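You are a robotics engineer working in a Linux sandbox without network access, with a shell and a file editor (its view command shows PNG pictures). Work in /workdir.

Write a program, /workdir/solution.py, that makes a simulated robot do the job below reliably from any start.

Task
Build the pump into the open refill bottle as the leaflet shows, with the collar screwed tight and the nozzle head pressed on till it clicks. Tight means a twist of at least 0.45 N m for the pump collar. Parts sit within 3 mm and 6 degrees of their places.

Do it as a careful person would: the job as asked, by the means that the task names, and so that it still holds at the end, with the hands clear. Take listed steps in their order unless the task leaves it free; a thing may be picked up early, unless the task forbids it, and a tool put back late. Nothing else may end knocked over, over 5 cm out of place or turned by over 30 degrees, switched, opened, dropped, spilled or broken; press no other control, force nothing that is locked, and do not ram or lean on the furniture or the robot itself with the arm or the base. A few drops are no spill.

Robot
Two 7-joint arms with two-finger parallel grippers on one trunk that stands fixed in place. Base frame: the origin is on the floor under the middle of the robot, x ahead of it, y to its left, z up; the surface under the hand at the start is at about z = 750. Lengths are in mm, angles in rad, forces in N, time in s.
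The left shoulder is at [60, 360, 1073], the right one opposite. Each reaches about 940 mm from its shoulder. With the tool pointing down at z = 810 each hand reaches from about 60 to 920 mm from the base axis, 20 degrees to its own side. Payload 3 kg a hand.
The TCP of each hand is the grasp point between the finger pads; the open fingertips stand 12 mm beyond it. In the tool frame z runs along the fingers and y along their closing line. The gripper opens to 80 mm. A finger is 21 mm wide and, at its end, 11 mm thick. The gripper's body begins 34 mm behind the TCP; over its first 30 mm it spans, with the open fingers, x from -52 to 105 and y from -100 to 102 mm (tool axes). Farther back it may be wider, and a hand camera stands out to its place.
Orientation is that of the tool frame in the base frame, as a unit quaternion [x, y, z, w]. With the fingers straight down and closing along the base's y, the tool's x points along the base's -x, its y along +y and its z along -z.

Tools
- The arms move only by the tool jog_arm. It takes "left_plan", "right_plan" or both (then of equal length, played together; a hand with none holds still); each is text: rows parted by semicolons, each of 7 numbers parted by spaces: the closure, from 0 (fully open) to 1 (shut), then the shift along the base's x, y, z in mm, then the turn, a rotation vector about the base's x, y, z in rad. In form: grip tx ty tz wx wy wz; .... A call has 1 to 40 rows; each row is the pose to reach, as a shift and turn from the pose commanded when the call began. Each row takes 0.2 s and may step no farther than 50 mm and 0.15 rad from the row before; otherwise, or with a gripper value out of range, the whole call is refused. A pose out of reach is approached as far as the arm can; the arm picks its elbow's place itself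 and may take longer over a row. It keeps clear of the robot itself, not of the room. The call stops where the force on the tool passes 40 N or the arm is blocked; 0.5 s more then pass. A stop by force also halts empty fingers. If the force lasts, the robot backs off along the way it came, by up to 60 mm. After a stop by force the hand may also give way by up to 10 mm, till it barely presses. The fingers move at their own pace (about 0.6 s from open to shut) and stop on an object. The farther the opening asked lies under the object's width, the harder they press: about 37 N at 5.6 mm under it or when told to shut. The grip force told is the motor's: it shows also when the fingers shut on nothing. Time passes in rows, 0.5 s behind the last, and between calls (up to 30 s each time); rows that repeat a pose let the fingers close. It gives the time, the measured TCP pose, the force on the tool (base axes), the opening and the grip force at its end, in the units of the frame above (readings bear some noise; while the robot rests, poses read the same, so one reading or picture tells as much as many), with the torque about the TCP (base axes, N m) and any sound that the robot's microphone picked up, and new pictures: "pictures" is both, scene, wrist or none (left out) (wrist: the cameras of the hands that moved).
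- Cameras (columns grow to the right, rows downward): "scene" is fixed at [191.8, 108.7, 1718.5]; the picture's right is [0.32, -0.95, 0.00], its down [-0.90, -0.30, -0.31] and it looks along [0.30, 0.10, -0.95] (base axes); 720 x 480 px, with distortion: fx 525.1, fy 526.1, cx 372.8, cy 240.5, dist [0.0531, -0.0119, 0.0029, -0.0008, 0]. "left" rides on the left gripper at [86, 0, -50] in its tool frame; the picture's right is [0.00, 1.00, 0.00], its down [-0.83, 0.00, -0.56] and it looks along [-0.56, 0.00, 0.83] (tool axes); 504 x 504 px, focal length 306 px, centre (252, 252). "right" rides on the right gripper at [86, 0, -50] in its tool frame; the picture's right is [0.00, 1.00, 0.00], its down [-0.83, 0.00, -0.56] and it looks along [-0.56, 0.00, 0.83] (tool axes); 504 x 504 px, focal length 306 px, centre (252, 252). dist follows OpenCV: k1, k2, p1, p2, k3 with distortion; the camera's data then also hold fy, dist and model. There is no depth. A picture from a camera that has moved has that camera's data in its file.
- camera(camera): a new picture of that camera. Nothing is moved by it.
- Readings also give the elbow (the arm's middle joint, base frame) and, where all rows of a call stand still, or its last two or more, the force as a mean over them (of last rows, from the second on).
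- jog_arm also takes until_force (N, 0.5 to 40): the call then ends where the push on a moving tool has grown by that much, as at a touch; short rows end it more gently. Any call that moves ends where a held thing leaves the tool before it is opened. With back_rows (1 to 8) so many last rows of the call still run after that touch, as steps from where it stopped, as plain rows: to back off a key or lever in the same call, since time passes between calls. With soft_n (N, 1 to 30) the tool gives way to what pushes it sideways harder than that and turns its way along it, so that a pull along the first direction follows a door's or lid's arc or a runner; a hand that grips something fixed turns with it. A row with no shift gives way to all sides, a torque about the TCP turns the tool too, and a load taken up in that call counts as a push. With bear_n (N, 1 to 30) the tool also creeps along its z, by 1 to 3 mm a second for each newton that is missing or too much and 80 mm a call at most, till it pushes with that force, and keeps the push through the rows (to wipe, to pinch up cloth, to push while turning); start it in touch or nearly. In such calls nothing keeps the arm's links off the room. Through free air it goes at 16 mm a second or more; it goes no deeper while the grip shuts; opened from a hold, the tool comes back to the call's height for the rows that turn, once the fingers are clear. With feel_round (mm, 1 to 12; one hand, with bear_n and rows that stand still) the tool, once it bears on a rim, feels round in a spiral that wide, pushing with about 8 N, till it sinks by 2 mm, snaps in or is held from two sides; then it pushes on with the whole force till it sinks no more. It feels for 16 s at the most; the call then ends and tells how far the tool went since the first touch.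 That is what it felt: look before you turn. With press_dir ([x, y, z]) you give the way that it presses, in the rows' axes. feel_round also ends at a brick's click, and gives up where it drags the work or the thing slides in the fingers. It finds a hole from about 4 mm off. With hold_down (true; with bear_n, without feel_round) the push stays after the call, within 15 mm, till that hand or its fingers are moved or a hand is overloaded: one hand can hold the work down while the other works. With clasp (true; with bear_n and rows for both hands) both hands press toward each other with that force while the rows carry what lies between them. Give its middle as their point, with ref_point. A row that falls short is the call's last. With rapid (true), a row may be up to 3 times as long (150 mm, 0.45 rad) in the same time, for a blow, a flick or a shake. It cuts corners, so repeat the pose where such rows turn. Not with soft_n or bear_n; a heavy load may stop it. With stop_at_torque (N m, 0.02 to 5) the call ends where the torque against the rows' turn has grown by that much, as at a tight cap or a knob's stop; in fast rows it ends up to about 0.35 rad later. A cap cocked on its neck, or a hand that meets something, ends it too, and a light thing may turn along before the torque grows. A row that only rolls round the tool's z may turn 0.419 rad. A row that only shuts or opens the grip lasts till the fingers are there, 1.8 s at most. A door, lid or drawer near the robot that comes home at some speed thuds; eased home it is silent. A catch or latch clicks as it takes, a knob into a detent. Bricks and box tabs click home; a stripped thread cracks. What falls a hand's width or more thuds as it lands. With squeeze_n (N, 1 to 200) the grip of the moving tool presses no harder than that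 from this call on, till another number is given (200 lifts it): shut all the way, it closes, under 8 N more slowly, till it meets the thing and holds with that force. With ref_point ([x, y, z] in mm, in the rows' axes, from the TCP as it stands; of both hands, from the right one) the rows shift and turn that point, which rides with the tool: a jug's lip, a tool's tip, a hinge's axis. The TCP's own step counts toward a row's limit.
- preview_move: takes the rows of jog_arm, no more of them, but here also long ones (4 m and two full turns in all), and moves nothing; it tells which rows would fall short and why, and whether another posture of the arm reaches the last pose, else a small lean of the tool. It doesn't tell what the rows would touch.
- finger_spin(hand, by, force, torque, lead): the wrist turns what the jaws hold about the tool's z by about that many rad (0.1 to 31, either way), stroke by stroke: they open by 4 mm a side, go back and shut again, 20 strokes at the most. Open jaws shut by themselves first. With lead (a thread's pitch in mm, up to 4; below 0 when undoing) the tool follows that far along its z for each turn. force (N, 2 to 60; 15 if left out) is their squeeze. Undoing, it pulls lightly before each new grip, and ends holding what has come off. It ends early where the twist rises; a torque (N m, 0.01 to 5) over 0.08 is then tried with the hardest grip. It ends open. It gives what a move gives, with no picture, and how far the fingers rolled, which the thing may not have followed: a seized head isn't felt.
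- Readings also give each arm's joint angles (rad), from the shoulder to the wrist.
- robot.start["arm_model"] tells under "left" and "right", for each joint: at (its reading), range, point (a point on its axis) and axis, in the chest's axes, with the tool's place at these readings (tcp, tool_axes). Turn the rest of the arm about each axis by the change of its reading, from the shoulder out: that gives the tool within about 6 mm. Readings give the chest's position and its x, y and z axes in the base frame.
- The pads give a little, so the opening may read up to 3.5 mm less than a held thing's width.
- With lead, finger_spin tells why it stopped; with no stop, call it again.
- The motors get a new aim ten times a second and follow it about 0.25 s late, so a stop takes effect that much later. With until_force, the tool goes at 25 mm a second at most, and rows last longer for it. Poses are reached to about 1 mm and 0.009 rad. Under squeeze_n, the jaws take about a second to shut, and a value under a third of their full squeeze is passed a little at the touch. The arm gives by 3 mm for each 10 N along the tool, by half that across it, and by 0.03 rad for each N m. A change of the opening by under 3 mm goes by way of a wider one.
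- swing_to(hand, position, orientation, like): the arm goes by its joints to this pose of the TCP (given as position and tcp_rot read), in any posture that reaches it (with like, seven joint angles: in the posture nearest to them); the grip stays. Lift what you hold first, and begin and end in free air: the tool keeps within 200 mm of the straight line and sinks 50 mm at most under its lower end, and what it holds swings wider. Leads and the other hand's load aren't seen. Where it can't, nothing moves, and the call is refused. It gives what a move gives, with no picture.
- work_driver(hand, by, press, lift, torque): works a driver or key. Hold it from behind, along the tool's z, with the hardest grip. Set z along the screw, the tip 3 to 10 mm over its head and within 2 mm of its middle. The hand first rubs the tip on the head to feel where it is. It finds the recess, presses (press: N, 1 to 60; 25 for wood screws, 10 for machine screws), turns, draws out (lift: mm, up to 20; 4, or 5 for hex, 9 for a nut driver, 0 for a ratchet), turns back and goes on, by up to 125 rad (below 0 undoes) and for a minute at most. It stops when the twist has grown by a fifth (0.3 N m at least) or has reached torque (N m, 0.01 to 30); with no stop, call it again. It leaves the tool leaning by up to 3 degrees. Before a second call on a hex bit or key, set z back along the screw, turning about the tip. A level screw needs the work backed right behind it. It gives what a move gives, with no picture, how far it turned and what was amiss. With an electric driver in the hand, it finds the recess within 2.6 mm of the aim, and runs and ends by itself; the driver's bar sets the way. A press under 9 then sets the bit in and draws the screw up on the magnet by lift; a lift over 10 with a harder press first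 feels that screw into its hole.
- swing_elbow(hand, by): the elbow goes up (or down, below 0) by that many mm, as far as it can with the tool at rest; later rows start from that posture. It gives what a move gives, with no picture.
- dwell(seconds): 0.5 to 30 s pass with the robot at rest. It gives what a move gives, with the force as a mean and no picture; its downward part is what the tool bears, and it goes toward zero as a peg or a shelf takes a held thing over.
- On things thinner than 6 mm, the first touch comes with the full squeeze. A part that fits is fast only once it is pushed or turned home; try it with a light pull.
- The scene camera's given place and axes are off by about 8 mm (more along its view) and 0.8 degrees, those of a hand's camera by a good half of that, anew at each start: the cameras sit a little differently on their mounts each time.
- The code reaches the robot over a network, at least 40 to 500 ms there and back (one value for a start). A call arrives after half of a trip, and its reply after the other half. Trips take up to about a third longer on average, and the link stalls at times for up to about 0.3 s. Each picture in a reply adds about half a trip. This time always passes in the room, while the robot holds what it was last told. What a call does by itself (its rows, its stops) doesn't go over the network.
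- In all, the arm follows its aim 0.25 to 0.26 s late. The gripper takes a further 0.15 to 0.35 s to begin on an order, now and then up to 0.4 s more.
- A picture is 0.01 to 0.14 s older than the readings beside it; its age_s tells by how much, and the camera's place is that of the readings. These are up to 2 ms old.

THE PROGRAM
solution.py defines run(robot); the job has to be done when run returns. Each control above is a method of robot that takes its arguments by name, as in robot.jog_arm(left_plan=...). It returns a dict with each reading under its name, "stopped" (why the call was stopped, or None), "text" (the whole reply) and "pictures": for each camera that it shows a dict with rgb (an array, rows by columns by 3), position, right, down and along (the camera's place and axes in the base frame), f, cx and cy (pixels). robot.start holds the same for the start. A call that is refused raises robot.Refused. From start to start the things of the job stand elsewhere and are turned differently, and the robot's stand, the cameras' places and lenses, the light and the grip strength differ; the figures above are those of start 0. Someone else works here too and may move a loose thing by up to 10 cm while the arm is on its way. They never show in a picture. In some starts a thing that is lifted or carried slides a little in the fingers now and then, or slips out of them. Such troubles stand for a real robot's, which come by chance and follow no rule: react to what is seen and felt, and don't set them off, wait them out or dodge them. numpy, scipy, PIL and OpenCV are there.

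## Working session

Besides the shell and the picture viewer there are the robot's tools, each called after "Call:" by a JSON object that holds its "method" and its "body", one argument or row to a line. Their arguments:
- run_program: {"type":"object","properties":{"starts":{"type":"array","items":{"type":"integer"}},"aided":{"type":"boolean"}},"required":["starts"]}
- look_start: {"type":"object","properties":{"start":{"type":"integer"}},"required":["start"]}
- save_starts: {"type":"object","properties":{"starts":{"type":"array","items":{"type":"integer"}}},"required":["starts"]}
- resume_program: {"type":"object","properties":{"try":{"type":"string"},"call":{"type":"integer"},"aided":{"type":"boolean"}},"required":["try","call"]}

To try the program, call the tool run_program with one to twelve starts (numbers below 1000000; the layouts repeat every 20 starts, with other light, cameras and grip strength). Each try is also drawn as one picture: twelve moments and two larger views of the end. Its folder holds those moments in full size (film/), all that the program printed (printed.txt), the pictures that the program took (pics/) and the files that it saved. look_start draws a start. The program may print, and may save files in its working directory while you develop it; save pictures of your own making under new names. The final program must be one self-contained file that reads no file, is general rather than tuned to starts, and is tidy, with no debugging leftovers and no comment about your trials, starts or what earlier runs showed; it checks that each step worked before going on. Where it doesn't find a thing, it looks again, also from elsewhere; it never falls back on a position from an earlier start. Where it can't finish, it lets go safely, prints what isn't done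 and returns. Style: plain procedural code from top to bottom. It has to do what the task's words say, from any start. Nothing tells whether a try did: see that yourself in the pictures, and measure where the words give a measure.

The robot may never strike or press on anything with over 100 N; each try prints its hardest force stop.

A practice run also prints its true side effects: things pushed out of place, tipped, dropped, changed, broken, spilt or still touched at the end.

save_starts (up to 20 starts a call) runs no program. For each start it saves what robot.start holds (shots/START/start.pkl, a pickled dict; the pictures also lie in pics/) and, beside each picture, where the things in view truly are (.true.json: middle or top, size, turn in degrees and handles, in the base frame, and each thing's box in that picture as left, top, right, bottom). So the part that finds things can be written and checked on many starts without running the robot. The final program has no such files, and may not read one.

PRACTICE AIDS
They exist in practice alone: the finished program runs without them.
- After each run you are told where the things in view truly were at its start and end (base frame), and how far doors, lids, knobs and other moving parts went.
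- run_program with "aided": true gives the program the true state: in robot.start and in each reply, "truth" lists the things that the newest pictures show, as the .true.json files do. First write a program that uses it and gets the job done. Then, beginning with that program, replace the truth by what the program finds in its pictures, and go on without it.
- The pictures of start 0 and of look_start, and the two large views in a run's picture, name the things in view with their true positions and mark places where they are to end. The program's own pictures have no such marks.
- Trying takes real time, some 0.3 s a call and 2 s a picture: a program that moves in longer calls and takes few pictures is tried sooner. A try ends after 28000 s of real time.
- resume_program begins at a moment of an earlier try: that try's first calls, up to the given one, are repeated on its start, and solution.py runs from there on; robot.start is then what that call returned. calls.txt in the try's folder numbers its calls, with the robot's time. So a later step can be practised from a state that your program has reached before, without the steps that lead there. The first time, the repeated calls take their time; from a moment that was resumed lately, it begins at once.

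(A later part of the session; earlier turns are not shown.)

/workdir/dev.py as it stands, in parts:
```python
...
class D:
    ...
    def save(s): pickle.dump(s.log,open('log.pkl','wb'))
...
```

```bash
cd /workdir && sed -n '1060,1476p' solution.py
```

```text
# ---------------------------------------------------------------- looking round

def tour(job, hand, poses):
    """Pictures from those of the poses that the hand gets to."""
    return [look(job, hand) for pose in poses if get_to(job, hand, [pose])]


def locate_board(job):
    """Looks down from high over the table until the board shows."""
    views = []
    for (x, y), hand in product(((520, 110), (600, 0), (450, 260)), HANDS):
        park(job, other_of(hand))
        views += tour(job, hand, [facing([x, SIDE[hand] * y, TABLE_Z], 450, 0, radians(-20))])
        board = find_board(job, views)
        if board is not None:
            job.board, job.leaflet = board, board @ shift(160)
            return
    raise Trouble("the board with the bottle is nowhere to be seen")


def look_round(job, places):
    views = []
    for hand, side in SIDE.items():
        park(job, other_of(hand))
        views += tour(job, hand, [facing(placed(job.board, [x, side * y, TABLE_Z]), distance, side * radians(yaw), radians(lean))
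                                  for x, y, distance, yaw, lean in places])
    return views


def survey(job, wanted, thorough):
    """Finds the board, the leaflet and the loose parts anew; from more places if need be, or if told to be thorough."""
    on_board = placed(inv(job.board), [*job.axis, 0]) if job.built else [*BOTTLE_ON_BOARD, 0]
    for _ in range(3):
        views = look_round(job, WIDE_LOOKS)
        board = find_board(job, views)
        if board is None:
            locate_board(job)
            continue
        job.board = board
        if calibrate(job, views) < 0.4:
            break
    else:
        raise Trouble("the board's edges cannot be made out")
    job.axis = placed(job.board, on_board)[:2]
    leaflet = find_leaflet(job, views)
    job.leaflet = job.board @ shift(160) if leaflet is None else leaflet
    job.loose = {}
    for more_places in [NEAR_LOOKS] if thorough else [[], NEAR_LOOKS]:
        views += look_round(job, more_places) if more_places else []
        for name in ("collar", "head", "piston", "barrel", "spring"):
            pose = None if name in job.built or name in job.loose else find_part(job, name, views)
            if pose is not None:
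                job.loose[name] = pose
        if wanted in job.loose:
            return


# ---------------------------------------------------------------- taking a part and putting it back

def holds(job, hand, width):
    return -3.5 < job.reading[hand + "_grip_width"] - width < 2


def approach(job, name, serves):
    """Brings a hand over a loose part; returns the hand, the pose and opening of the grip, and close pictures."""
    if not any(grip_plans(job, name, job.loose[name], serves)):
        job.bad_grips = []
    for hand, tool, opening in islice(grip_plans(job, name, job.loose[name], serves), 10):
        job.opening[hand] = 80
        for either in HANDS:
            park(job, either)
        views = tour(job, hand, [shift(z=2 * HOVER) @ tool @ shift(y=50 * SIDE[hand])])
        if travel(job, hand, shift(z=HOVER) @ tool) and can_go_on(job, hand, tool, obstacles(job, but=name)):
            return hand, tool, opening, views + [look(job, hand)]
        job.bad_grips.append((hand, tool, 1))
    raise Trouble(f"there is no room to grip the {name}")


def take(job, name, serves):
    """Lifts a loose part and notes it in job.hold; False if it is no longer there or does not come along."""
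    hand, tool, opening, views = approach(job, name, serves)
    before = job.loose.pop(name)
    pose, _ = fit_loose(job, name, views, before, 5)
    tool = pose @ inv(before) @ tool
    tool = shift(z=tip_lift(job, tool, opening)) @ tool
    if (edge_share(job, shape_of(name), views[-1:], pose, screens_of(job, name)) < 0.5
            or norm((pose - before)[:3, 3]) > 5 or hand_room(job, hand, tool, opening, obstacles(job)) < 1):
        return False
    job.opening[hand] = opening
    move(job, hand, shift(z=HOVER - 10) @ tool)
    width, gripped = width_at(name, pose, tool), False
    if move(job, hand, tool, 10, until_force=6):
        settle(job, hand, tool)
        set_grip(job, hand, 0, squeeze_n=SQUEEZE[name])
        held, gripped = inv(tool_of(job, hand)) @ pose, holds(job, hand, width)
        if gripped and rise(job, hand, HOVER, 15) and holds(job, hand, width):
            job.hold = SimpleNamespace(name=name, hand=hand, width=width, held=held, taken_at=pose @ inv(held))
            return True
    job.bad_grips.append((hand, tool, 0.5 if gripped else 1))
    let_go(job, hand, opening)
    return False


def let_go(job, hand, opening):
    job.hold = None
    set_grip(job, hand, opening)
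    rise(job, hand, 50)


def back_out(job, hand, opening):
    """Lets go and draws the fingers out along their length, so that they hook under nothing."""
    job.hold = None
    set_grip(job, hand, opening)
    move(job, hand, tool_of(job, hand) @ shift(z=-45), 15, until_force=6)


def still_holds(job):
    """Whether the part is still between the fingers; forgets it if it is not."""
    if job.hold and not holds(job, job.hold.hand, job.hold.width):
        let_go(job, job.hold.hand, 80)
    return job.hold is not None


def set_down(job, tools):
    """Sets the held part down at the first of these tool poses that can be got to; False if it is lost or none can."""
    hold = job.hold
    park(job, other_of(hold.hand))
    for tool in tools:
        arrived = travel(job, hold.hand, shift(z=30) @ tool, placed(hold.held, part_skin(hold.name)))
        if not still_holds(job):
            return False
        if arrived and can_go_on(job, hold.hand, tool, obstacles(job)):
            move(job, hold.hand, shift(z=-0.5) @ tool, 3, until_force=4)
            let_go(job, hold.hand, hold.width + 12)
            job.loose[hold.name] = tool @ hold.held
            return True
    return False


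def spare_places(job):
    hold = job.hold
    return spare_choices(job, hold.name, hold.hand, hold.taken_at, hold.taken_at @ hold.held)


def put_back(job):
    """Frees the hand, if it still holds a part: that goes back to where it was, to a spare place, or straight down."""
    if still_holds(job):
        hold = job.hold
        job.bad_grips.append((hold.hand, hold.taken_at, 1))
        if not set_down(job, chain([hold.taken_at], spare_places(job))) and job.hold:
            rise(job, hold.hand, TABLE_Z - tool_of(job, hold.hand)[2, 3], 5, until_force=4)
            let_go(job, hold.hand, hold.width + 12)


def make_room(job):
    """Moves the parts that will be too cramped at their turn to better places; False if one must be found anew."""
    for name in ORDER:
        pose = job.loose.get(name)
        if pose is not None and not has_room(job, name, pose) and any(grip_plans(job, name, pose, can_shift)):
            if not (take(job, name, can_shift) and set_down(job, spare_places(job))) or pose[2, 2] < -0.7:
                return False
    return True


# ---------------------------------------------------------------- building a part in

def carry(job):
    """Brings the held part upright over the bottle; False if it does not get there."""
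    hold = job.hold
    for seat in seat_choices(job, hold.name, hold.hand, hold.held):
        arrived = travel(job, hold.hand, over_seat(hold.name, seat, hold.held), placed(hold.held, part_skin(hold.name)))
        if not still_holds(job):
            return False
        if arrived and can_go_on(job, hold.hand, seat, obstacles(job)):
            return True
    return False


def find_opening(job, name, views, screens):
    """Notes in job.axis where the barrel's mouth or the piston's stem, which takes this part, is seen."""
    shape, foot = (BORE, SEAT_Z["barrel"]) if name in ("spring", "piston") else (STEM, SEAT_Z["piston"])
    top = np.vstack(shape[0][1])[:, 2].max()
    axes = shift(*job.axis, foot + top)
    pose, quality = fit_shape(job, shape, views, shift(*job.axis, foot), axes, [2, 2, 0.5, 0.01, 0.01, 0], screens, (8, 4, 2))
    if quality > 0.6:
        job.axis = placed(pose, [0, 0, top])[:2]


def check_hold(job):
    """Measures with both cameras how the part sits in the fingers and where it has to go; False if it is not seen."""
    hold, watcher = job.hold, other_of(job.hold.hand)
    aim = np.r_[job.axis, VIEW_Z[hold.name] + (55 if hold.name == "barrel" else -10)]
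    watching = any(travel(job, watcher, pose) for pose in islice(watch_choices(job, watcher, aim), 12))
    views = [look(job, hold.hand)] + ([look(job, watcher)] if watching else [])
    tool = tool_of(job, hold.hand)
    park(job, watcher)
    pose, quality = fit_held(job, hold.name, views, tool, hold.held)
    if quality < 0.5:
        return False
    hold.held = inv(tool) @ pose
    if hold.name != "barrel":
        find_opening(job, hold.name, views, [placed(pose, solid) for solid in part_solids(hold.name)])
    return True


def held_pose(job):
    return tool_of(job, job.hold.hand) @ job.hold.held


def lower_in(job, aside):
    """Lowers the held part into its opening, this far aside of where that was seen; True if it may be let go."""
    name, hand, held = job.hold.name, job.hold.hand, job.hold.held
    tool, guide = tool_of(job, hand), placed(held, [0, 0, GUIDE_AT[name]])
    tool = shift(*(job.axis + aside - placed(tool, guide)[:2]), -held_pose(job)[2, 3]) @ tool
    move(job, hand, shift(z=VIEW_Z[name]) @ tool, 10)
    if move(job, hand, shift(z=ENGAGE_Z[name]) @ tool, 5, until_force=4):
        settle(job, hand, shift(z=ENGAGE_Z[name]) @ tool, guide)
        rise(job, hand, PUSH_Z[name] - ENGAGE_Z[name], 2 + (name == "barrel"), until_force=24 if name == "head" else 4)
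    job.clicked = name == "head" and "snap" in job.reading["text"]
    borne = job.reading["stopped"] or name not in ("barrel", "piston")
    if job.clicked or borne and held_pose(job)[2, 3] < RELEASE_Z[name]:
        return True
    rise(job, hand, VIEW_Z[name] - held_pose(job)[2, 3], 10)
    return False


def insert(job):
    """Puts the held part into the bottle and lets go, unless it is lost on the way or does not go in."""
    for aside in ((0, 0), (0, 0), (1, 0), (-1, 0), (0, 1), (0, -1)):
        for _ in range(3):
            if not (still_holds(job) and carry(job) and check_hold(job) and still_holds(job)):
                return
            if tilt_of(held_pose(job)) < MOST_TILT[job.hold.name]:
                break
        if lower_in(job, np.array(aside)):
            job.put_in = held_pose(job)
            back_out(job, job.hold.hand, job.hold.width + 14)
            return


# ---------------------------------------------------------------- fastening and checking

def from_above(job, hand, z, yaw=0.0):
    return shift(*job.axis, z) @ pointing(yaw - SIDE[hand] * radians(30))


def inspect(job, hand, z):
    """A steep and a slanting picture of what is at this height over the bottle, or none."""
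    park(job, other_of(hand))
    job.opening[hand] = 80
    views = []
    for distance, lean, yaws in ((170, -31, (30, 0, 60, -30, 90, -60, 120, 150)), (190, 12, (70, 40, 10, 100, -20))):
        if not get_to(job, hand, [facing([*job.axis, z], distance, -SIDE[hand] * radians(yaw), radians(lean)) for yaw in yaws]):
            return []
        views.append(look(job, hand))
    return views


def seen_in_bottle(job, name, hand):
    """The pose in which a part sits in the bottle, or None if it is not there."""
    top = SEAT_Z[name] + LENGTH[name]
    views = inspect(job, hand, top)
    if not views:
        return None
    shape = {"barrel": BORE, "piston": STEM}.get(name, shape_of(name))
    tilt = 0.08 * (name in ("collar", "head"))
    spread = [2, 2, 3, tilt, tilt, 0.1 * (name == "head")]
    for yaws in ([yaw_of(job.put_in)], radians(np.arange(0, 360, 15)) if name == "head" else [0]):
        guesses = [shift(*job.axis, SEAT_Z[name] + proud) @ turn(z=yaw) for proud in (0, 6, 12) for yaw in yaws]
        fits = [fit_shape(job, shape, views, guess, shift(*job.axis, top), spread) for guess in guesses]
        pose, quality = max(fits, key=lambda fit: fit[1])
        if quality > 0.72:
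            break
    return pose if quality > 0.6 else None


def spring_in_barrel(job, hand):
    """Whether the spring's top coil shows in the barrel, whose floor is dark without it."""
    views = inspect(job, hand, SEAT_Z["barrel"] + LENGTH["barrel"])
    if not views:
        return False
    view = views[0]
    find_opening(job, "spring", [view], ())
    top = np.r_[job.axis, SEAT_Z["spring"] + LENGTH["spring"] - 1]
    floor, coil, wall = (np.median(sample(view.grey, pixels(job, view, top + ring(radius, 0)))) for radius in (3, 6, 8.5))
    return coil - floor > 0.35 * (wall - floor)


def straddle(job, hand, tool, width):
    """Lowers the open fingers round what sits on the bottle; False if they do not get there."""
    job.opening[hand] = width + 16
    if get_to(job, hand, [shift(z=50) @ tool]) and move(job, hand, tool, 5, until_force=5):
        return True
    rise(job, hand, 30)
    park(job, hand)
    return False


def screw_on(job, hand, cocked):
    """Turns the collar till the twist has risen, after undoing it if it is cocked; False if the twist does not rise."""
    if not straddle(job, hand, from_above(job, hand, 926), WIDTH["collar"]):
        return False
    if cocked:
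        job.reading = job.robot.finger_spin(hand=hand, by=-7, force=30, torque=2 * TWIST, lead=-3)
    for _ in range(5):
        set_grip(job, hand, WIDTH["collar"] + 16)
        tool = tool_of(job, hand)
        settle(job, hand, put_at([*job.axis, np.clip(tool[2, 3], 922.5, 926)], tool))
        job.reading = job.robot.finger_spin(hand=hand, by=8, force=30, torque=TWIST, lead=3)
        tight = "twist" in (job.reading["stopped"] or "")
        if tight:
            break
    let_go(job, hand, WIDTH["collar"] + 16)
    return tight


def turn_spout(job, hand, pose):
    """Turns the seated head towards where its spout belongs, by a quarter turn at most."""
    back = turn(z=-np.clip(spout_error(job, pose), -pi / 2, pi / 2))
    middle = shift(*job.axis, pose[2, 3] + GRIP_AT["head"]) @ turn(z=yaw_of(pose))
    for tool, end in ((middle @ pointing(yaw), middle @ back @ pointing(yaw)) for yaw in (pi, 0)):
        joints = reaches(job, hand, tool)
        if joints is not None and follow(job, hand, joints, glide(tool, end)) and straddle(job, hand, tool, WIDTH["head"]):
            set_grip(job, hand, 0, squeeze_n=20)
            move(job, hand, shift(*job.axis) @ back @ shift(*-job.axis) @ tool_of(job, hand), stop_at_torque=0.3)
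            job.put_in = back @ pose
            let_go(job, hand, WIDTH["head"] + 16)
            return


def press_home(job, hand, name):
    """Presses on top of a part with shut fingers; False if they do not get there."""
    top = SEAT_Z[name] + LENGTH[name] + 12
    job.opening[hand] = 0
    park(job, hand)
    if not travel(job, hand, from_above(job, hand, top + 35)):
        return False
    move(job, hand, from_above(job, hand, top - 16), 2, until_force=30 if name == "head" else 4)
    rise(job, hand, 40)
    return True


def finish(job, name, hand):
    """Checks that a part is in its place and makes it fast; False if it is not in the bottle."""
    if name == "spring":
        return spring_in_barrel(job, hand)
    fast = job.clicked if name == "head" else name != "collar"
    for _ in range(8):
        pose = seen_in_bottle(job, name, hand)
        if pose is None:
            return False
        job.axis = placed(pose, [0, 0, LENGTH[name] * (0.5 if name == "collar" else 1)])[:2]
        at_home = fast and pose[2, 3] < SEAT_Z[name] + 2.5
        if at_home and (name != "head" or abs(spout_error(job, pose)) < radians(2.5)):
            return True
        if at_home:
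            turn_spout(job, hand, pose)
        else:
            fast = screw_on(job, hand, fast) if name == "collar" else press_home(job, hand, name)
    raise Trouble(f"the {name} does not go home")


def counts_as_built(job, name, hand):
    """Finishes a part with this hand or the other one, and notes it in job.built if it is in the bottle."""
    job.built.append(name)
    if not (finish(job, name, hand) or finish(job, name, other_of(hand))):
        job.built.remove(name)
    return name in job.built


def build_in(job, name):
    hand, misses = None, 0
    for attempt in range(9):
        if attempt or name not in job.loose:
            survey(job, name, thorough=attempt > 2)
        if name not in job.loose:
            misses += 1
        elif make_room(job) and take(job, name, can_seat):
            hand = job.hold.hand
            insert(job)
        else:
            hand = None
        put_back(job)
        if hand and name not in job.loose and counts_as_built(job, name, hand):
            return
        if misses == 2:
            raise Trouble(f"the {name} is nowhere to be seen")
    raise Trouble(f"the {name} does not get into the bottle")


def new_job(robot):
    job = SimpleNamespace(robot=robot, reading=robot.start, board=shift(5000), leaflet=shift(5000), axis=None, loose={},
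                          built=[], hold=None, put_in=np.eye(4), clicked=False, bad_grips=[], rest_joints={},
                          opening={hand: 80 for hand in HANDS}, mount={hand: np.eye(4) for hand in HANDS})
    for hand in HANDS:
        job.rest_joints[hand] = follow(job, hand, joints_of(job, hand), glide(tool_of(job, hand), resting(hand)))[-1]
    return job


def run(robot):
    job = new_job(robot)
    to_do = list(ORDER)
    try:
        locate_board(job)
        while to_do:
            build_in(job, to_do[0])
            to_do.pop(0)
    except (Trouble, robot.Refused) as trouble:
        print(f"Not done: {', '.join(to_do)}; {trouble}")
    try:
        put_back(job)
        for hand in HANDS:
            park(job, hand)
    except robot.Refused as refusal:
        print(f"The hands are not parked: {refusal}")
```

```bash
cd /workdir && sed -n '1,84p' solution.py
```

```text
"""Builds the pump into the refill bottle: barrel, spring, piston, collar, nozzle head.

Poses are 4 x 4 matrices in the base frame, in mm. A part's frame has its origin at the end
that goes in first and its z along the part's axis; the nozzle head's x runs along its spout.
"""
from bisect import insort
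from contextlib import suppress
from functools import cache
from itertools import chain, islice, product
from types import SimpleNamespace

import cv2
import numpy as np
from numpy import pi, radians
from numpy.linalg import inv, norm
from scipy.ndimage import gaussian_filter1d, map_coordinates
from scipy.optimize import least_squares
from scipy.spatial import ConvexHull, cKDTree
from scipy.spatial.transform import Rotation

HANDS = ("left", "right")
SIDE = {"left": 1, "right": -1}
ORDER = ("barrel", "spring", "piston", "collar", "head")
TABLE_Z = 750.0
BOARD_Z = 756.0
BOARD_HALF = np.array([125.0, 200.0])
BOTTLE_ON_BOARD = np.array([10.0, 0.0])
NECK_Z = 896.0
SPOUT_ON_BOARD = radians(-91.5)
TWIST = 0.6
HOVER = 60.0
LEAFLET_WIDTH = 420.0
WRIST_RADIUS = 52.0

# along a part's axis: its length, where it is gripped, and the place that has to meet its opening
LENGTH = {"barrel": 150.0, "spring": 40.0, "piston": 52.0, "collar": 36.0, "head": 22.5}
GRIP_AT = {"barrel": 149.5, "spring": 38.0, "piston": 42.0, "collar": 33.0, "head": 22.0}
GUIDE_AT = {"barrel": 125.0, "spring": 0.0, "piston": 0.0, "collar": 33.0, "head": 0.0}
WIDTH = {"barrel": 22.0, "spring": 14.5, "piston": 9.6, "collar": 28.7, "head": 29.5}
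SQUEEZE = {"barrel": 40, "spring": 25, "piston": 30, "collar": 35, "head": 40}
MOST_TILT = {"barrel": 0.03, "spring": 0.05, "piston": 0.035, "collar": 0.06, "head": 0.045}
# further places, down to the foot, where a part that has fallen over can be gripped, and its width there
LOWER_GRIPS = {"barrel": [(115, 22.0), (70, 6.0), (25, 6.0)], "spring": [(20, 14.5), (2, 14.5)],
               "piston": [(28, 9.6), (2, 16.2)], "collar": [(2, 42.0)], "head": [(2, 24.6)]}

# heights of a part's foot: looked at over the bottle, about to engage, deep enough to be let go, pushed for, at home
VIEW_Z = {"barrel": 920.0, "spring": 940.0, "piston": 940.0, "collar": 990.0, "head": 984.0}
ENGAGE_Z = {"barrel": 816.0, "spring": 919.0, "piston": 919.0, "collar": 921.0, "head": 957.0}
RELEASE_Z = {"barrel": 771.0, "spring": 900.0, "piston": 904.0, "collar": 902.0, "head": 944.0}
PUSH_Z = {"barrel": 756.0, "spring": 891.0, "piston": 893.0, "collar": 884.0, "head": 928.0}
SEAT_Z = {"barrel": 764.0, "spring": 860.0, "piston": 900.0, "collar": 882.0, "head": 940.5}

# the convex pieces of each part, as heights and radii along its axis
PROFILE = {
    "barrel": [[(0, 3), (85, 3)], [(85, 3), (95, 11), (133, 11)], [(132.7, 17.5), (134.3, 17.5)], [(134, 11), (150, 11)]],
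    "spring": [[(0.5, 7.25), (39.5, 7.25)]],
    "piston": [[(0, 7.3), (1.5, 8.1), (12, 8.1)], [(12, 4.9), (50.4, 4.9), (52, 4)]],
    "collar": [[(0, 21), (16.4, 21), (18, 18.5)], [(17, 14.35), (34.4, 14.35), (36, 13)]],
    "head": [[(0, 12.3), (19, 12.3)], [(19, 14.8), (21.8, 14.8), (22.5, 1)]],
}
# cuts through the spout: distance from the axis, height, radius, droop
SPOUT = [(10, 19, 3.5, 0), (34.4, 18.2, 2.9, 0.3), (41.6, 15, 2.25, 0.6)]
# how a part can come to rest: tilt and spin about its axis in degrees, height over the floor
STANCES = {
    "barrel": [(90, 0, 8.5), (84, 0, 0), (78, 0, 0), (98, 0, 0)],
    "spring": [(0, 0, 0), (90, 0, 0)],
    "piston": [(0, 0, 0), (94, 0, 0)],
    "collar": [(0, 0, 0), (112, 0, 0), (180, 0, 0)],
    "head": [(0, 0, 0), (83, -17, 0), (83, 197, 0), (180, 0, 0)],
}
# places to look from, for the left hand: aim on the board, distance, yaw and lean in degrees
WIDE_LOOKS = [(0, 110, 450, 0, -20), (60, 110, 400, -15, -10), (0, 30, 390, -90, -5),
              (0, 40, 400, -170, -20), (0, 40, 360, 45, 0)]
NEAR_LOOKS = [(x, y, 340, yaw, -15) for x, y in ((-120, 270), (130, 270), (130, 50), (-120, 50)) for yaw in (20, -60)]
# places on the board to which a cramped part may be moved
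SPARE_SPOTS = [(10, -150), (-30, -150), (60, -150), (-85, 0), (-85, -40), (-85, 50), (0, 170), (-80, 165), (70, 170)]


class Trouble(Exception):
    """A step that cannot be finished."""


# ---------------------------------------------------------------- geometry
```

```bash
cd /workdir && cat > sheet_run.py <<'E'
import sys,glob,os
from PIL import Image, ImageDraw
r=sys.argv[1]; a,b=int(sys.argv[2]),int(sys.argv[3]); w=int(sys.argv[4]) if len(sys.argv)>4 else 250
d=glob.glob(f'runs/*_start{r}')[-1]
fs=[f for f in sorted(glob.glob(d+'/pics/*.png')) if a<=int(os.path.basename(f)[:3])<=b]
n=1500//w
S=Image.new('RGB',(n*w,((len(fs)+n-1)//n)*w))
for i,f in enumerate(fs):
    im=Image.open(f).convert('RGB').resize((w,w)); ImageDraw.Draw(im).text((3,3),os.path.basename(f)[:-4],fill=(255,255,0))
    S.paste(im,((i%n)*w,(i//n)*w))
S.save('sheet_run.png'); print(len(fs))
E
python sheet_run.py 18341 90 380 187; ls runs/034_start18341/pics/*.png | wc -l
```

```text
61
102
```

View /workdir/sheet_run.png

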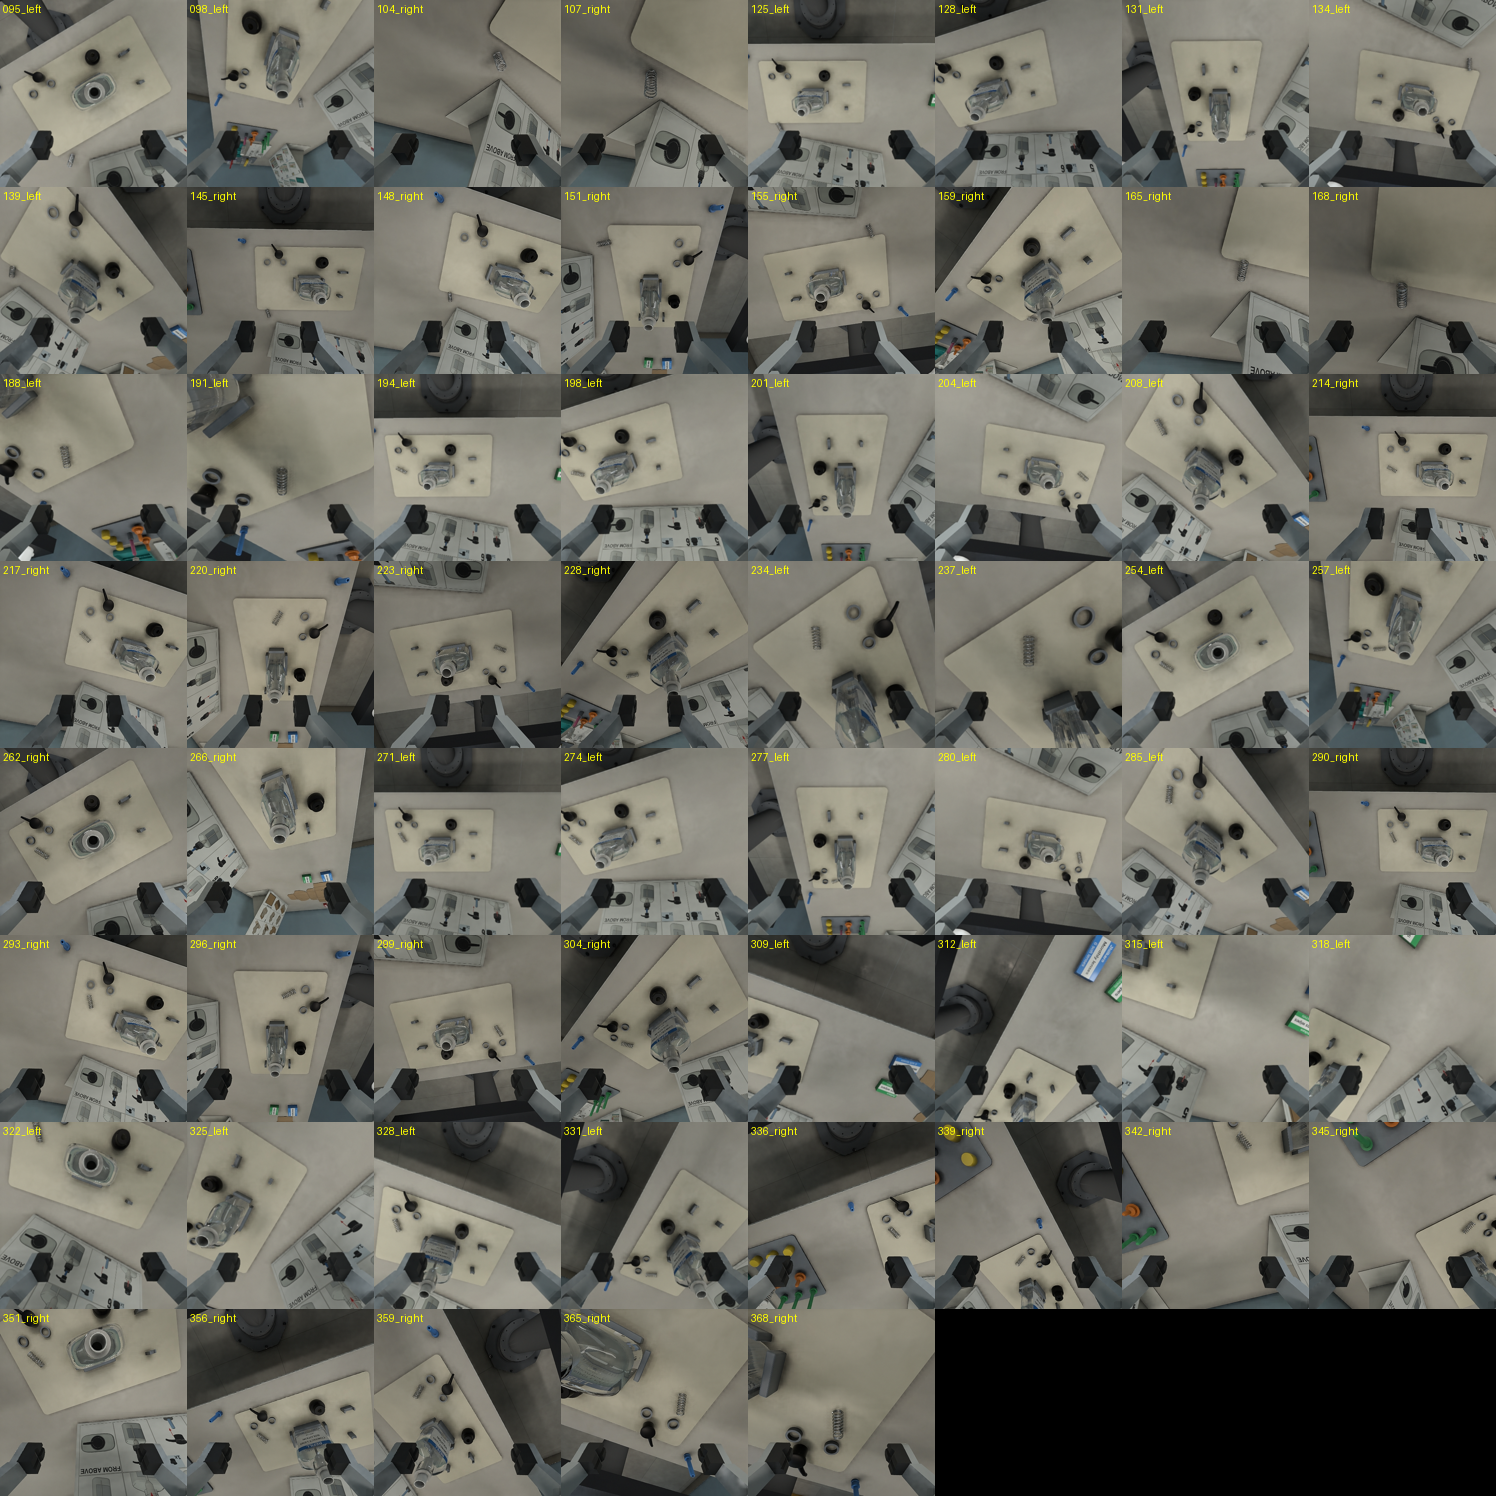

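```bash
cd /workdir && python sheet_run.py 829447 44 330 187; cp sheet_run.png s1.png; python sheet_run.py 51206 44 330 187; cp sheet_run.png s2.png; python sheet_run.py 340785 200 400 187; cp sheet_run.png s3.png; python sheet_run.py 829447 330 600 187; cp sheet_run.png s4.png
```

```text
50
45
24
21
```

View /workdir/s1.png

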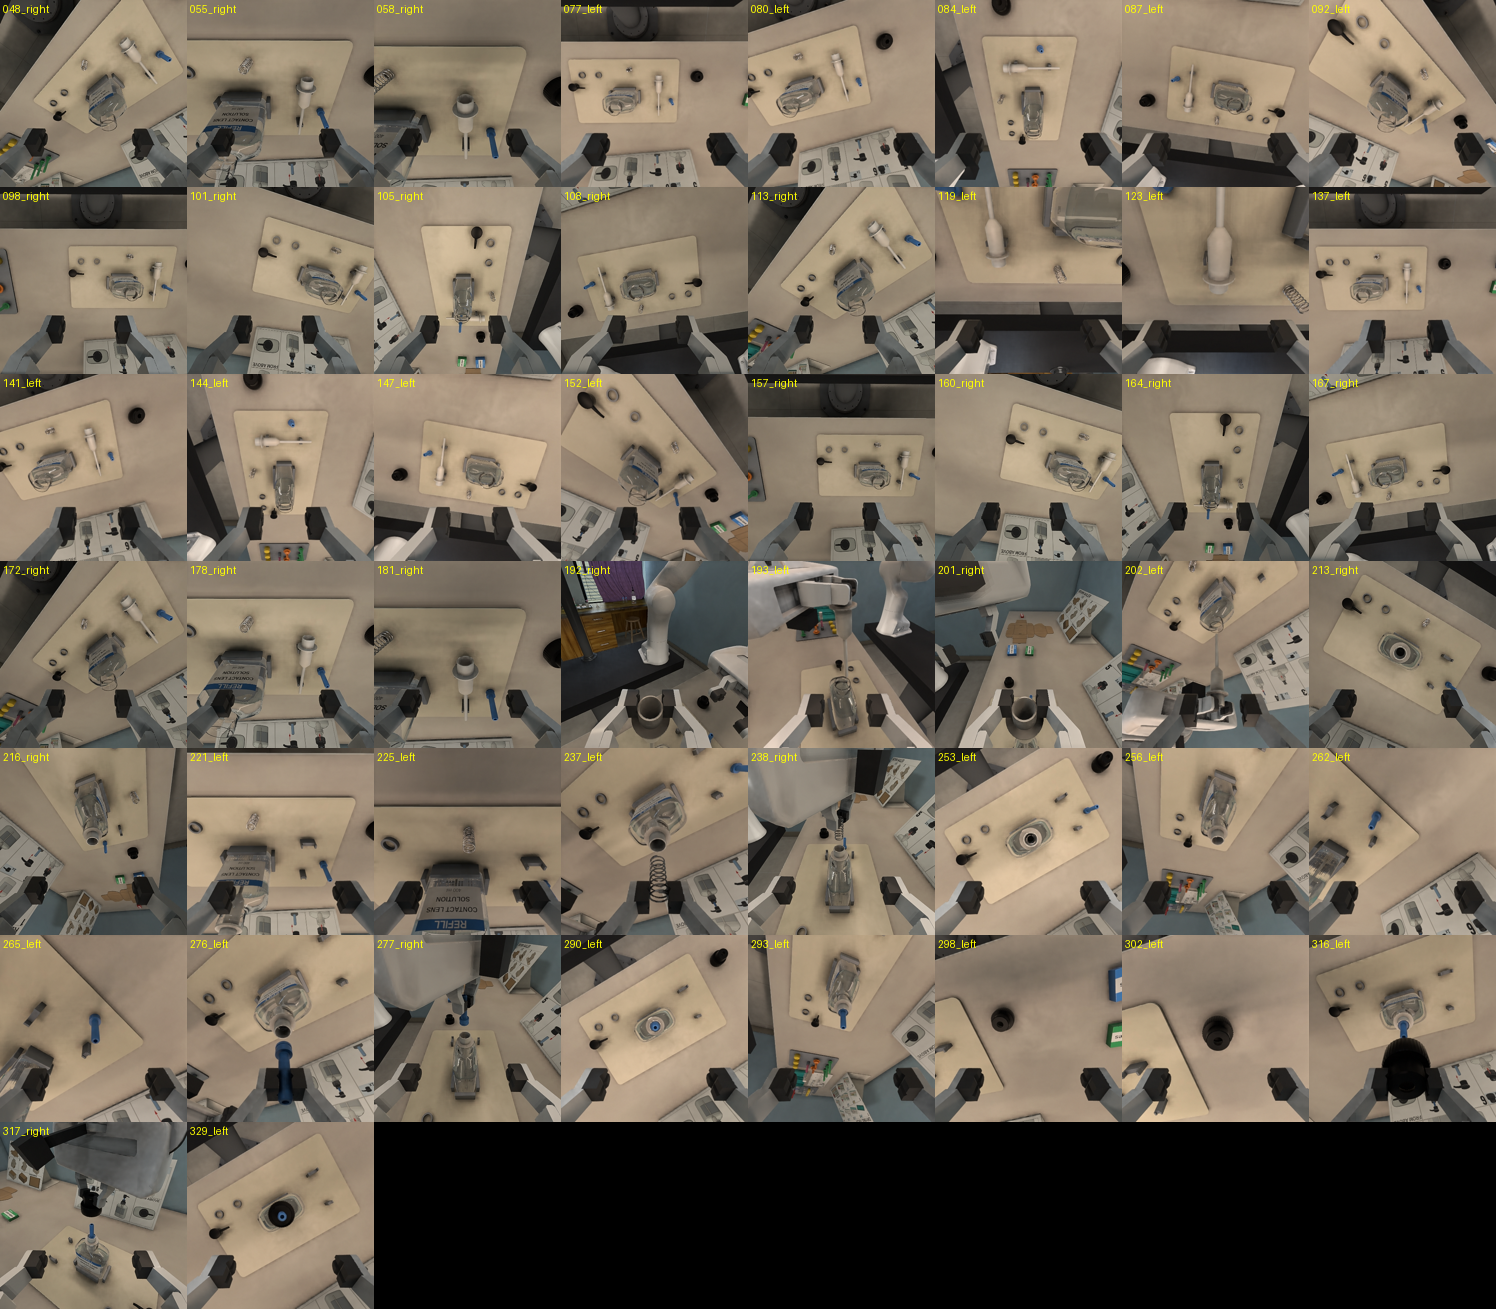

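View /workdir/s2.png

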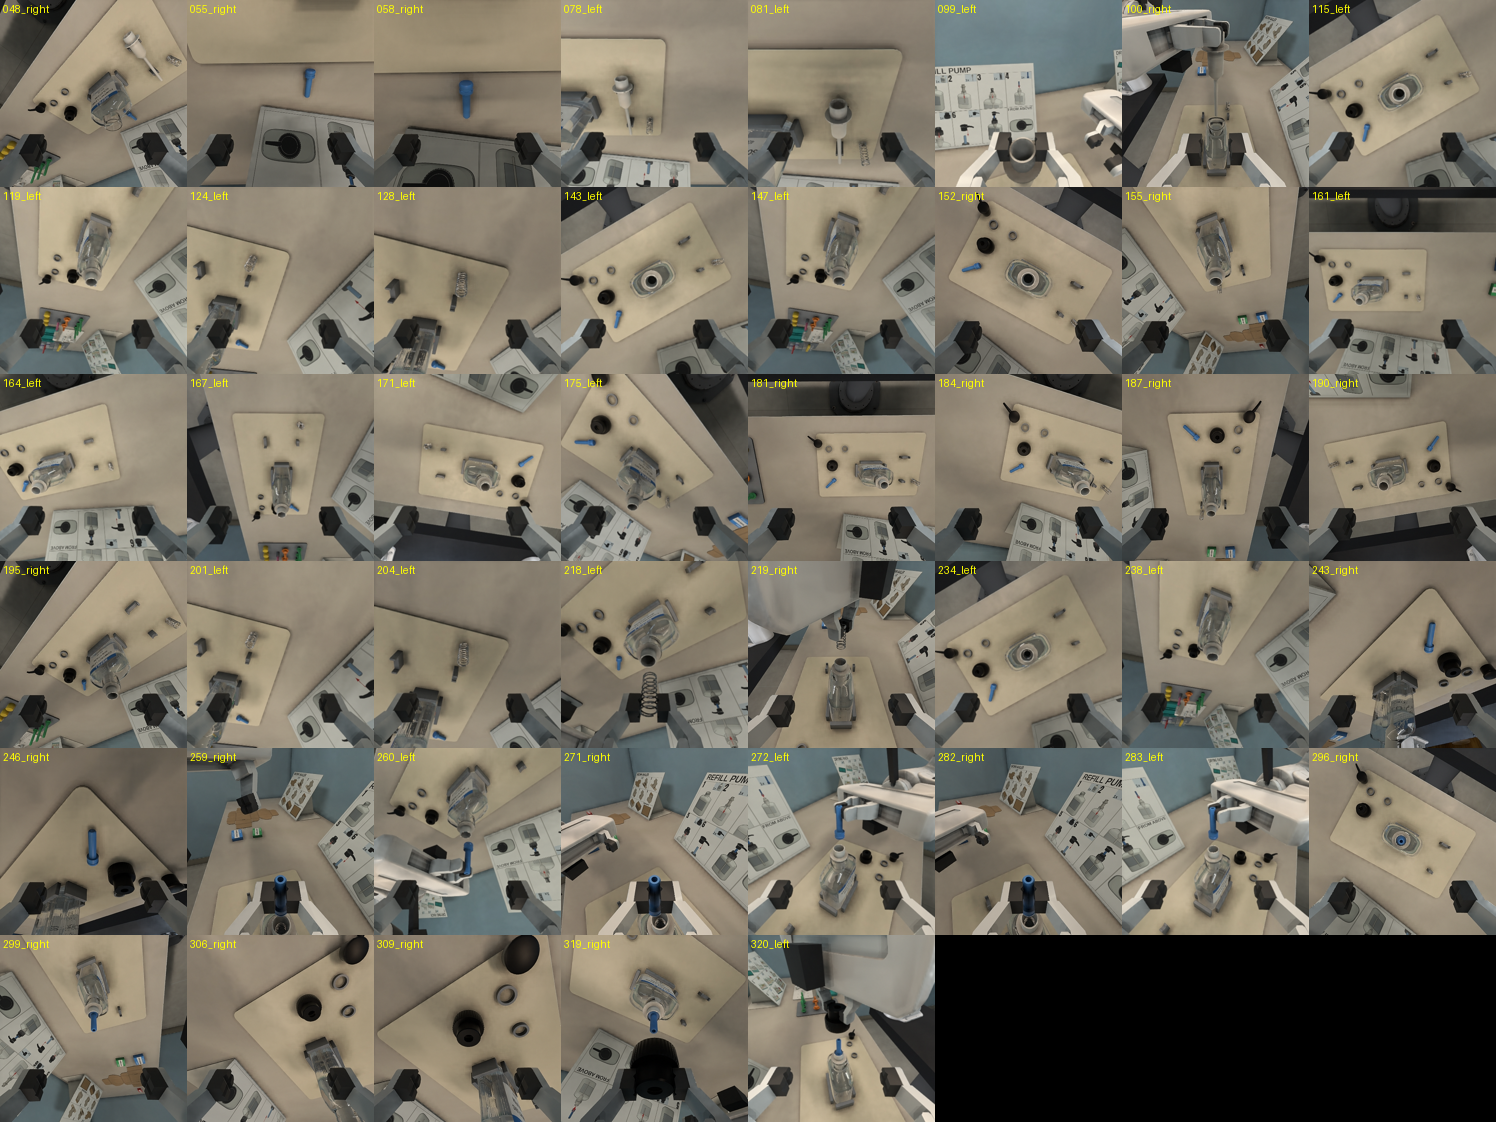

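View /workdir/s3.png

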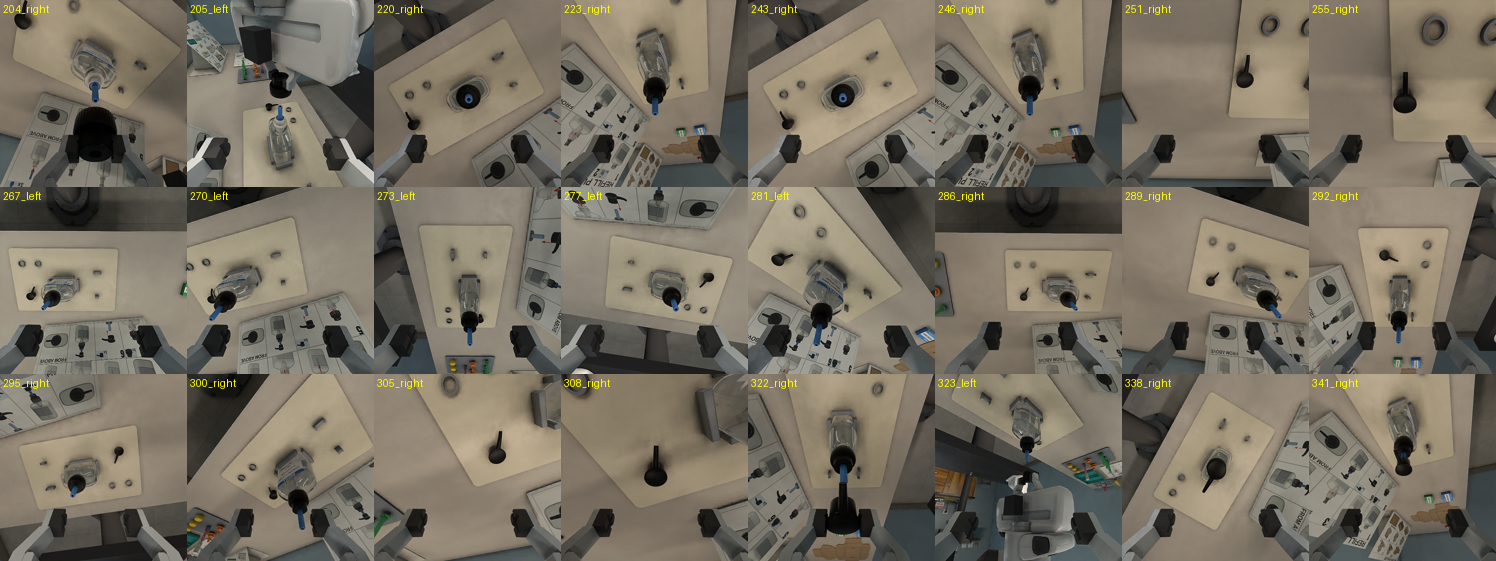

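View /workdir/s4.png

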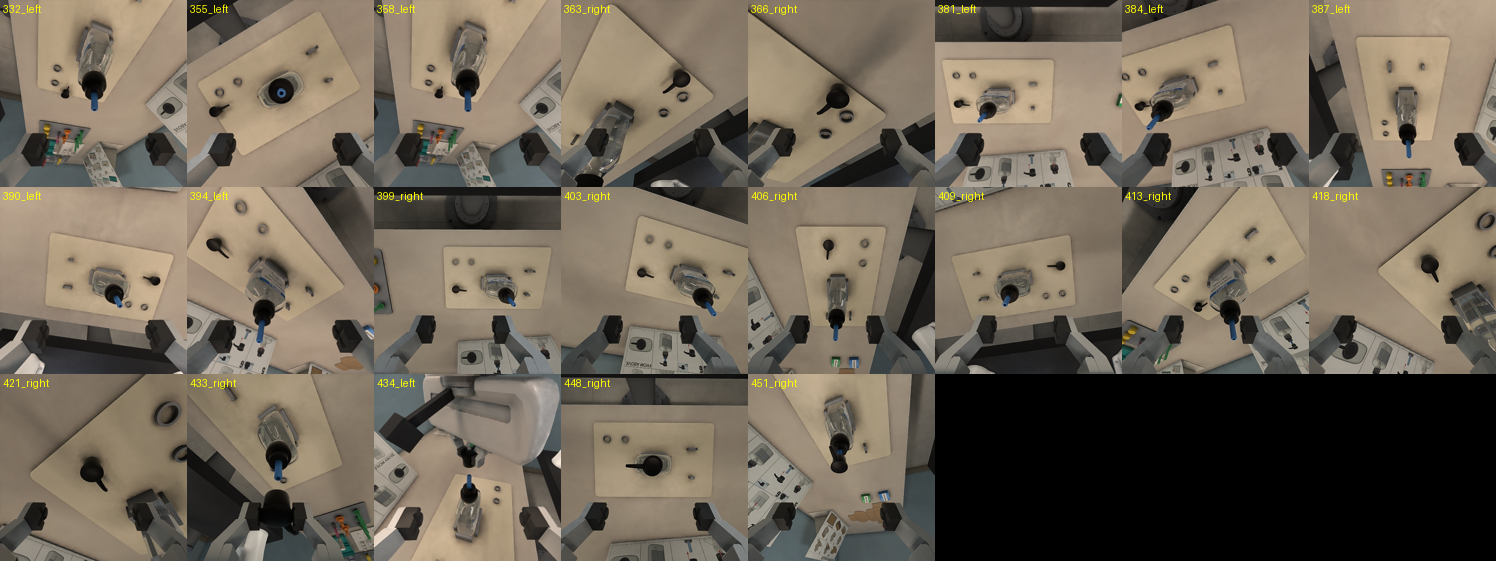

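```bash
cd /workdir && p(){ echo "== $1"; awk -v a=$2 -v b=$3 '$1>=a && $1<=b' runs/034_start$1/calls.txt | grep -v preview | awk '{printf "%s:%s:%s  ",$1,$2,substr($4,1,3)}'; echo; }; p 829447 42 66; p 829447 96 122; p 829447 316 345; p 51206 96 130; p 340785 218 240; p 18341 82 102; ls; cat notes* 2>/dev/null | head -30
```

```text
== 829447
43:105.5:jog  44:105.9:cam  46:108.3:jog  47:108.7:cam  48:110.9:jog  49:114.1:jog  50:115.3:jog  51:116.7:jog  52:118.0:jog  53:119.3:jog  54:121.4:jog  55:123.7:jog  56:126.0:jog  57:127.5:jog  59:132.9:jog  61:136.2:jog  62:136.6:cam  64:139.2:jog  65:139.6:cam  
== 829447
97:231.8:jog  98:232.2:cam  100:234.7:jog  101:235.1:cam  102:237.3:jog  103:240.4:jog  104:242.5:jog  105:244.4:jog  107:246.6:jog  108:250.3:jog  109:252.1:jog  110:253.6:jog  112:260.3:jog  113:262.0:jog  114:262.4:cam  116:265.0:jog  117:265.4:cam  119:269.7:jog  120:270.1:cam  122:274.5:jog  
== 829447
316:766.0:cam  318:771.1:jog  320:775.4:jog  321:775.8:cam  323:778.2:jog  324:778.6:cam  325:780.3:jog  326:783.4:jog  327:784.8:jog  328:786.1:jog  329:787.4:jog  330:788.7:jog  331:791.2:jog  332:793.5:jog  333:795.0:jog  335:799.3:jog  337:802.6:jog  338:803.0:cam  340:805.6:jog  341:806.0:cam  343:810.2:jog  344:810.6:cam  
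== 51206
96:210.3:cam  98:217.2:jog  100:220.9:jog  101:221.2:cam  103:223.3:jog  104:223.6:cam  105:225.7:jog  106:228.8:jog  107:230.0:jog  108:231.2:jog  109:232.4:jog  110:235.2:jog  111:237.0:jog  113:239.7:jog  114:241.9:jog  115:243.3:jog  117:246.1:jog  118:246.4:cam  120:249.8:jog  121:250.1:cam  123:254.2:jog  125:258.1:jog  126:258.4:cam  128:261.7:jog  129:262.1:cam  
== 340785
219:481.3:jog  220:481.4:cam  221:482.7:jog  222:485.5:jog  223:486.5:jog  224:487.5:jog  225:489.5:jog  226:491.5:jog  227:492.7:jog  229:496.4:jog  231:499.0:jog  232:499.1:cam  234:500.9:jog  235:501.1:cam  237:504.6:jog  238:504.7:cam  240:508.2:jog  
== 18341
83:189.8:jog  84:190.0:cam  86:192.3:jog  87:192.5:cam  88:194.1:jog  89:197.0:jog  90:198.1:jog  91:199.3:jog  92:200.5:jog  93:201.6:jog  94:204.2:jog  95:206.9:jog  96:208.8:jog  97:210.2:jog  99:214.5:jog  101:217.5:jog  102:217.7:cam  
__pycache__
a.txt
b.txt
br2.sh
brief.sh
build.py
c0.py
c1.py
c2.py
c3.py
cal0.py
cal1.py
calls.py
data.py
dev.py
devrun.py
drops.py
e.py
ed.py
exp1.py
exp2.py
exp3.py
exp4.py
g0.py
g1.py
g2.py
g3.py
g4.py
g5.py
h0.py
hook2.py
hv.py
keep
kin.py
lay.py
lint.py
lv.py
m1.png
main.py
main_v1.py
main_v2.py
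main_v3.py
map.py
map2.py
map3.py
mont.py
off.py
pat.sh
pics
proxy.py
pv.py
recal.py
rect.py
runs
s1.png
s2.png
s3.png
s4.png
sheet_run.png
sheet_run.py
shots
shp.py
solution.py
sp0.py
sp1.py
src
start0
t.py
t1.py
t10.py
t11.py
t12.py
t13.py
t14.py
t15.py
t16.py
t17.py
t18.py
t2.py
t3.py
t4.py
t5.py
t6.py
t7.py
t8.py
t9.py
tab.py
truthlib.py
wv.py
wv2.py
```

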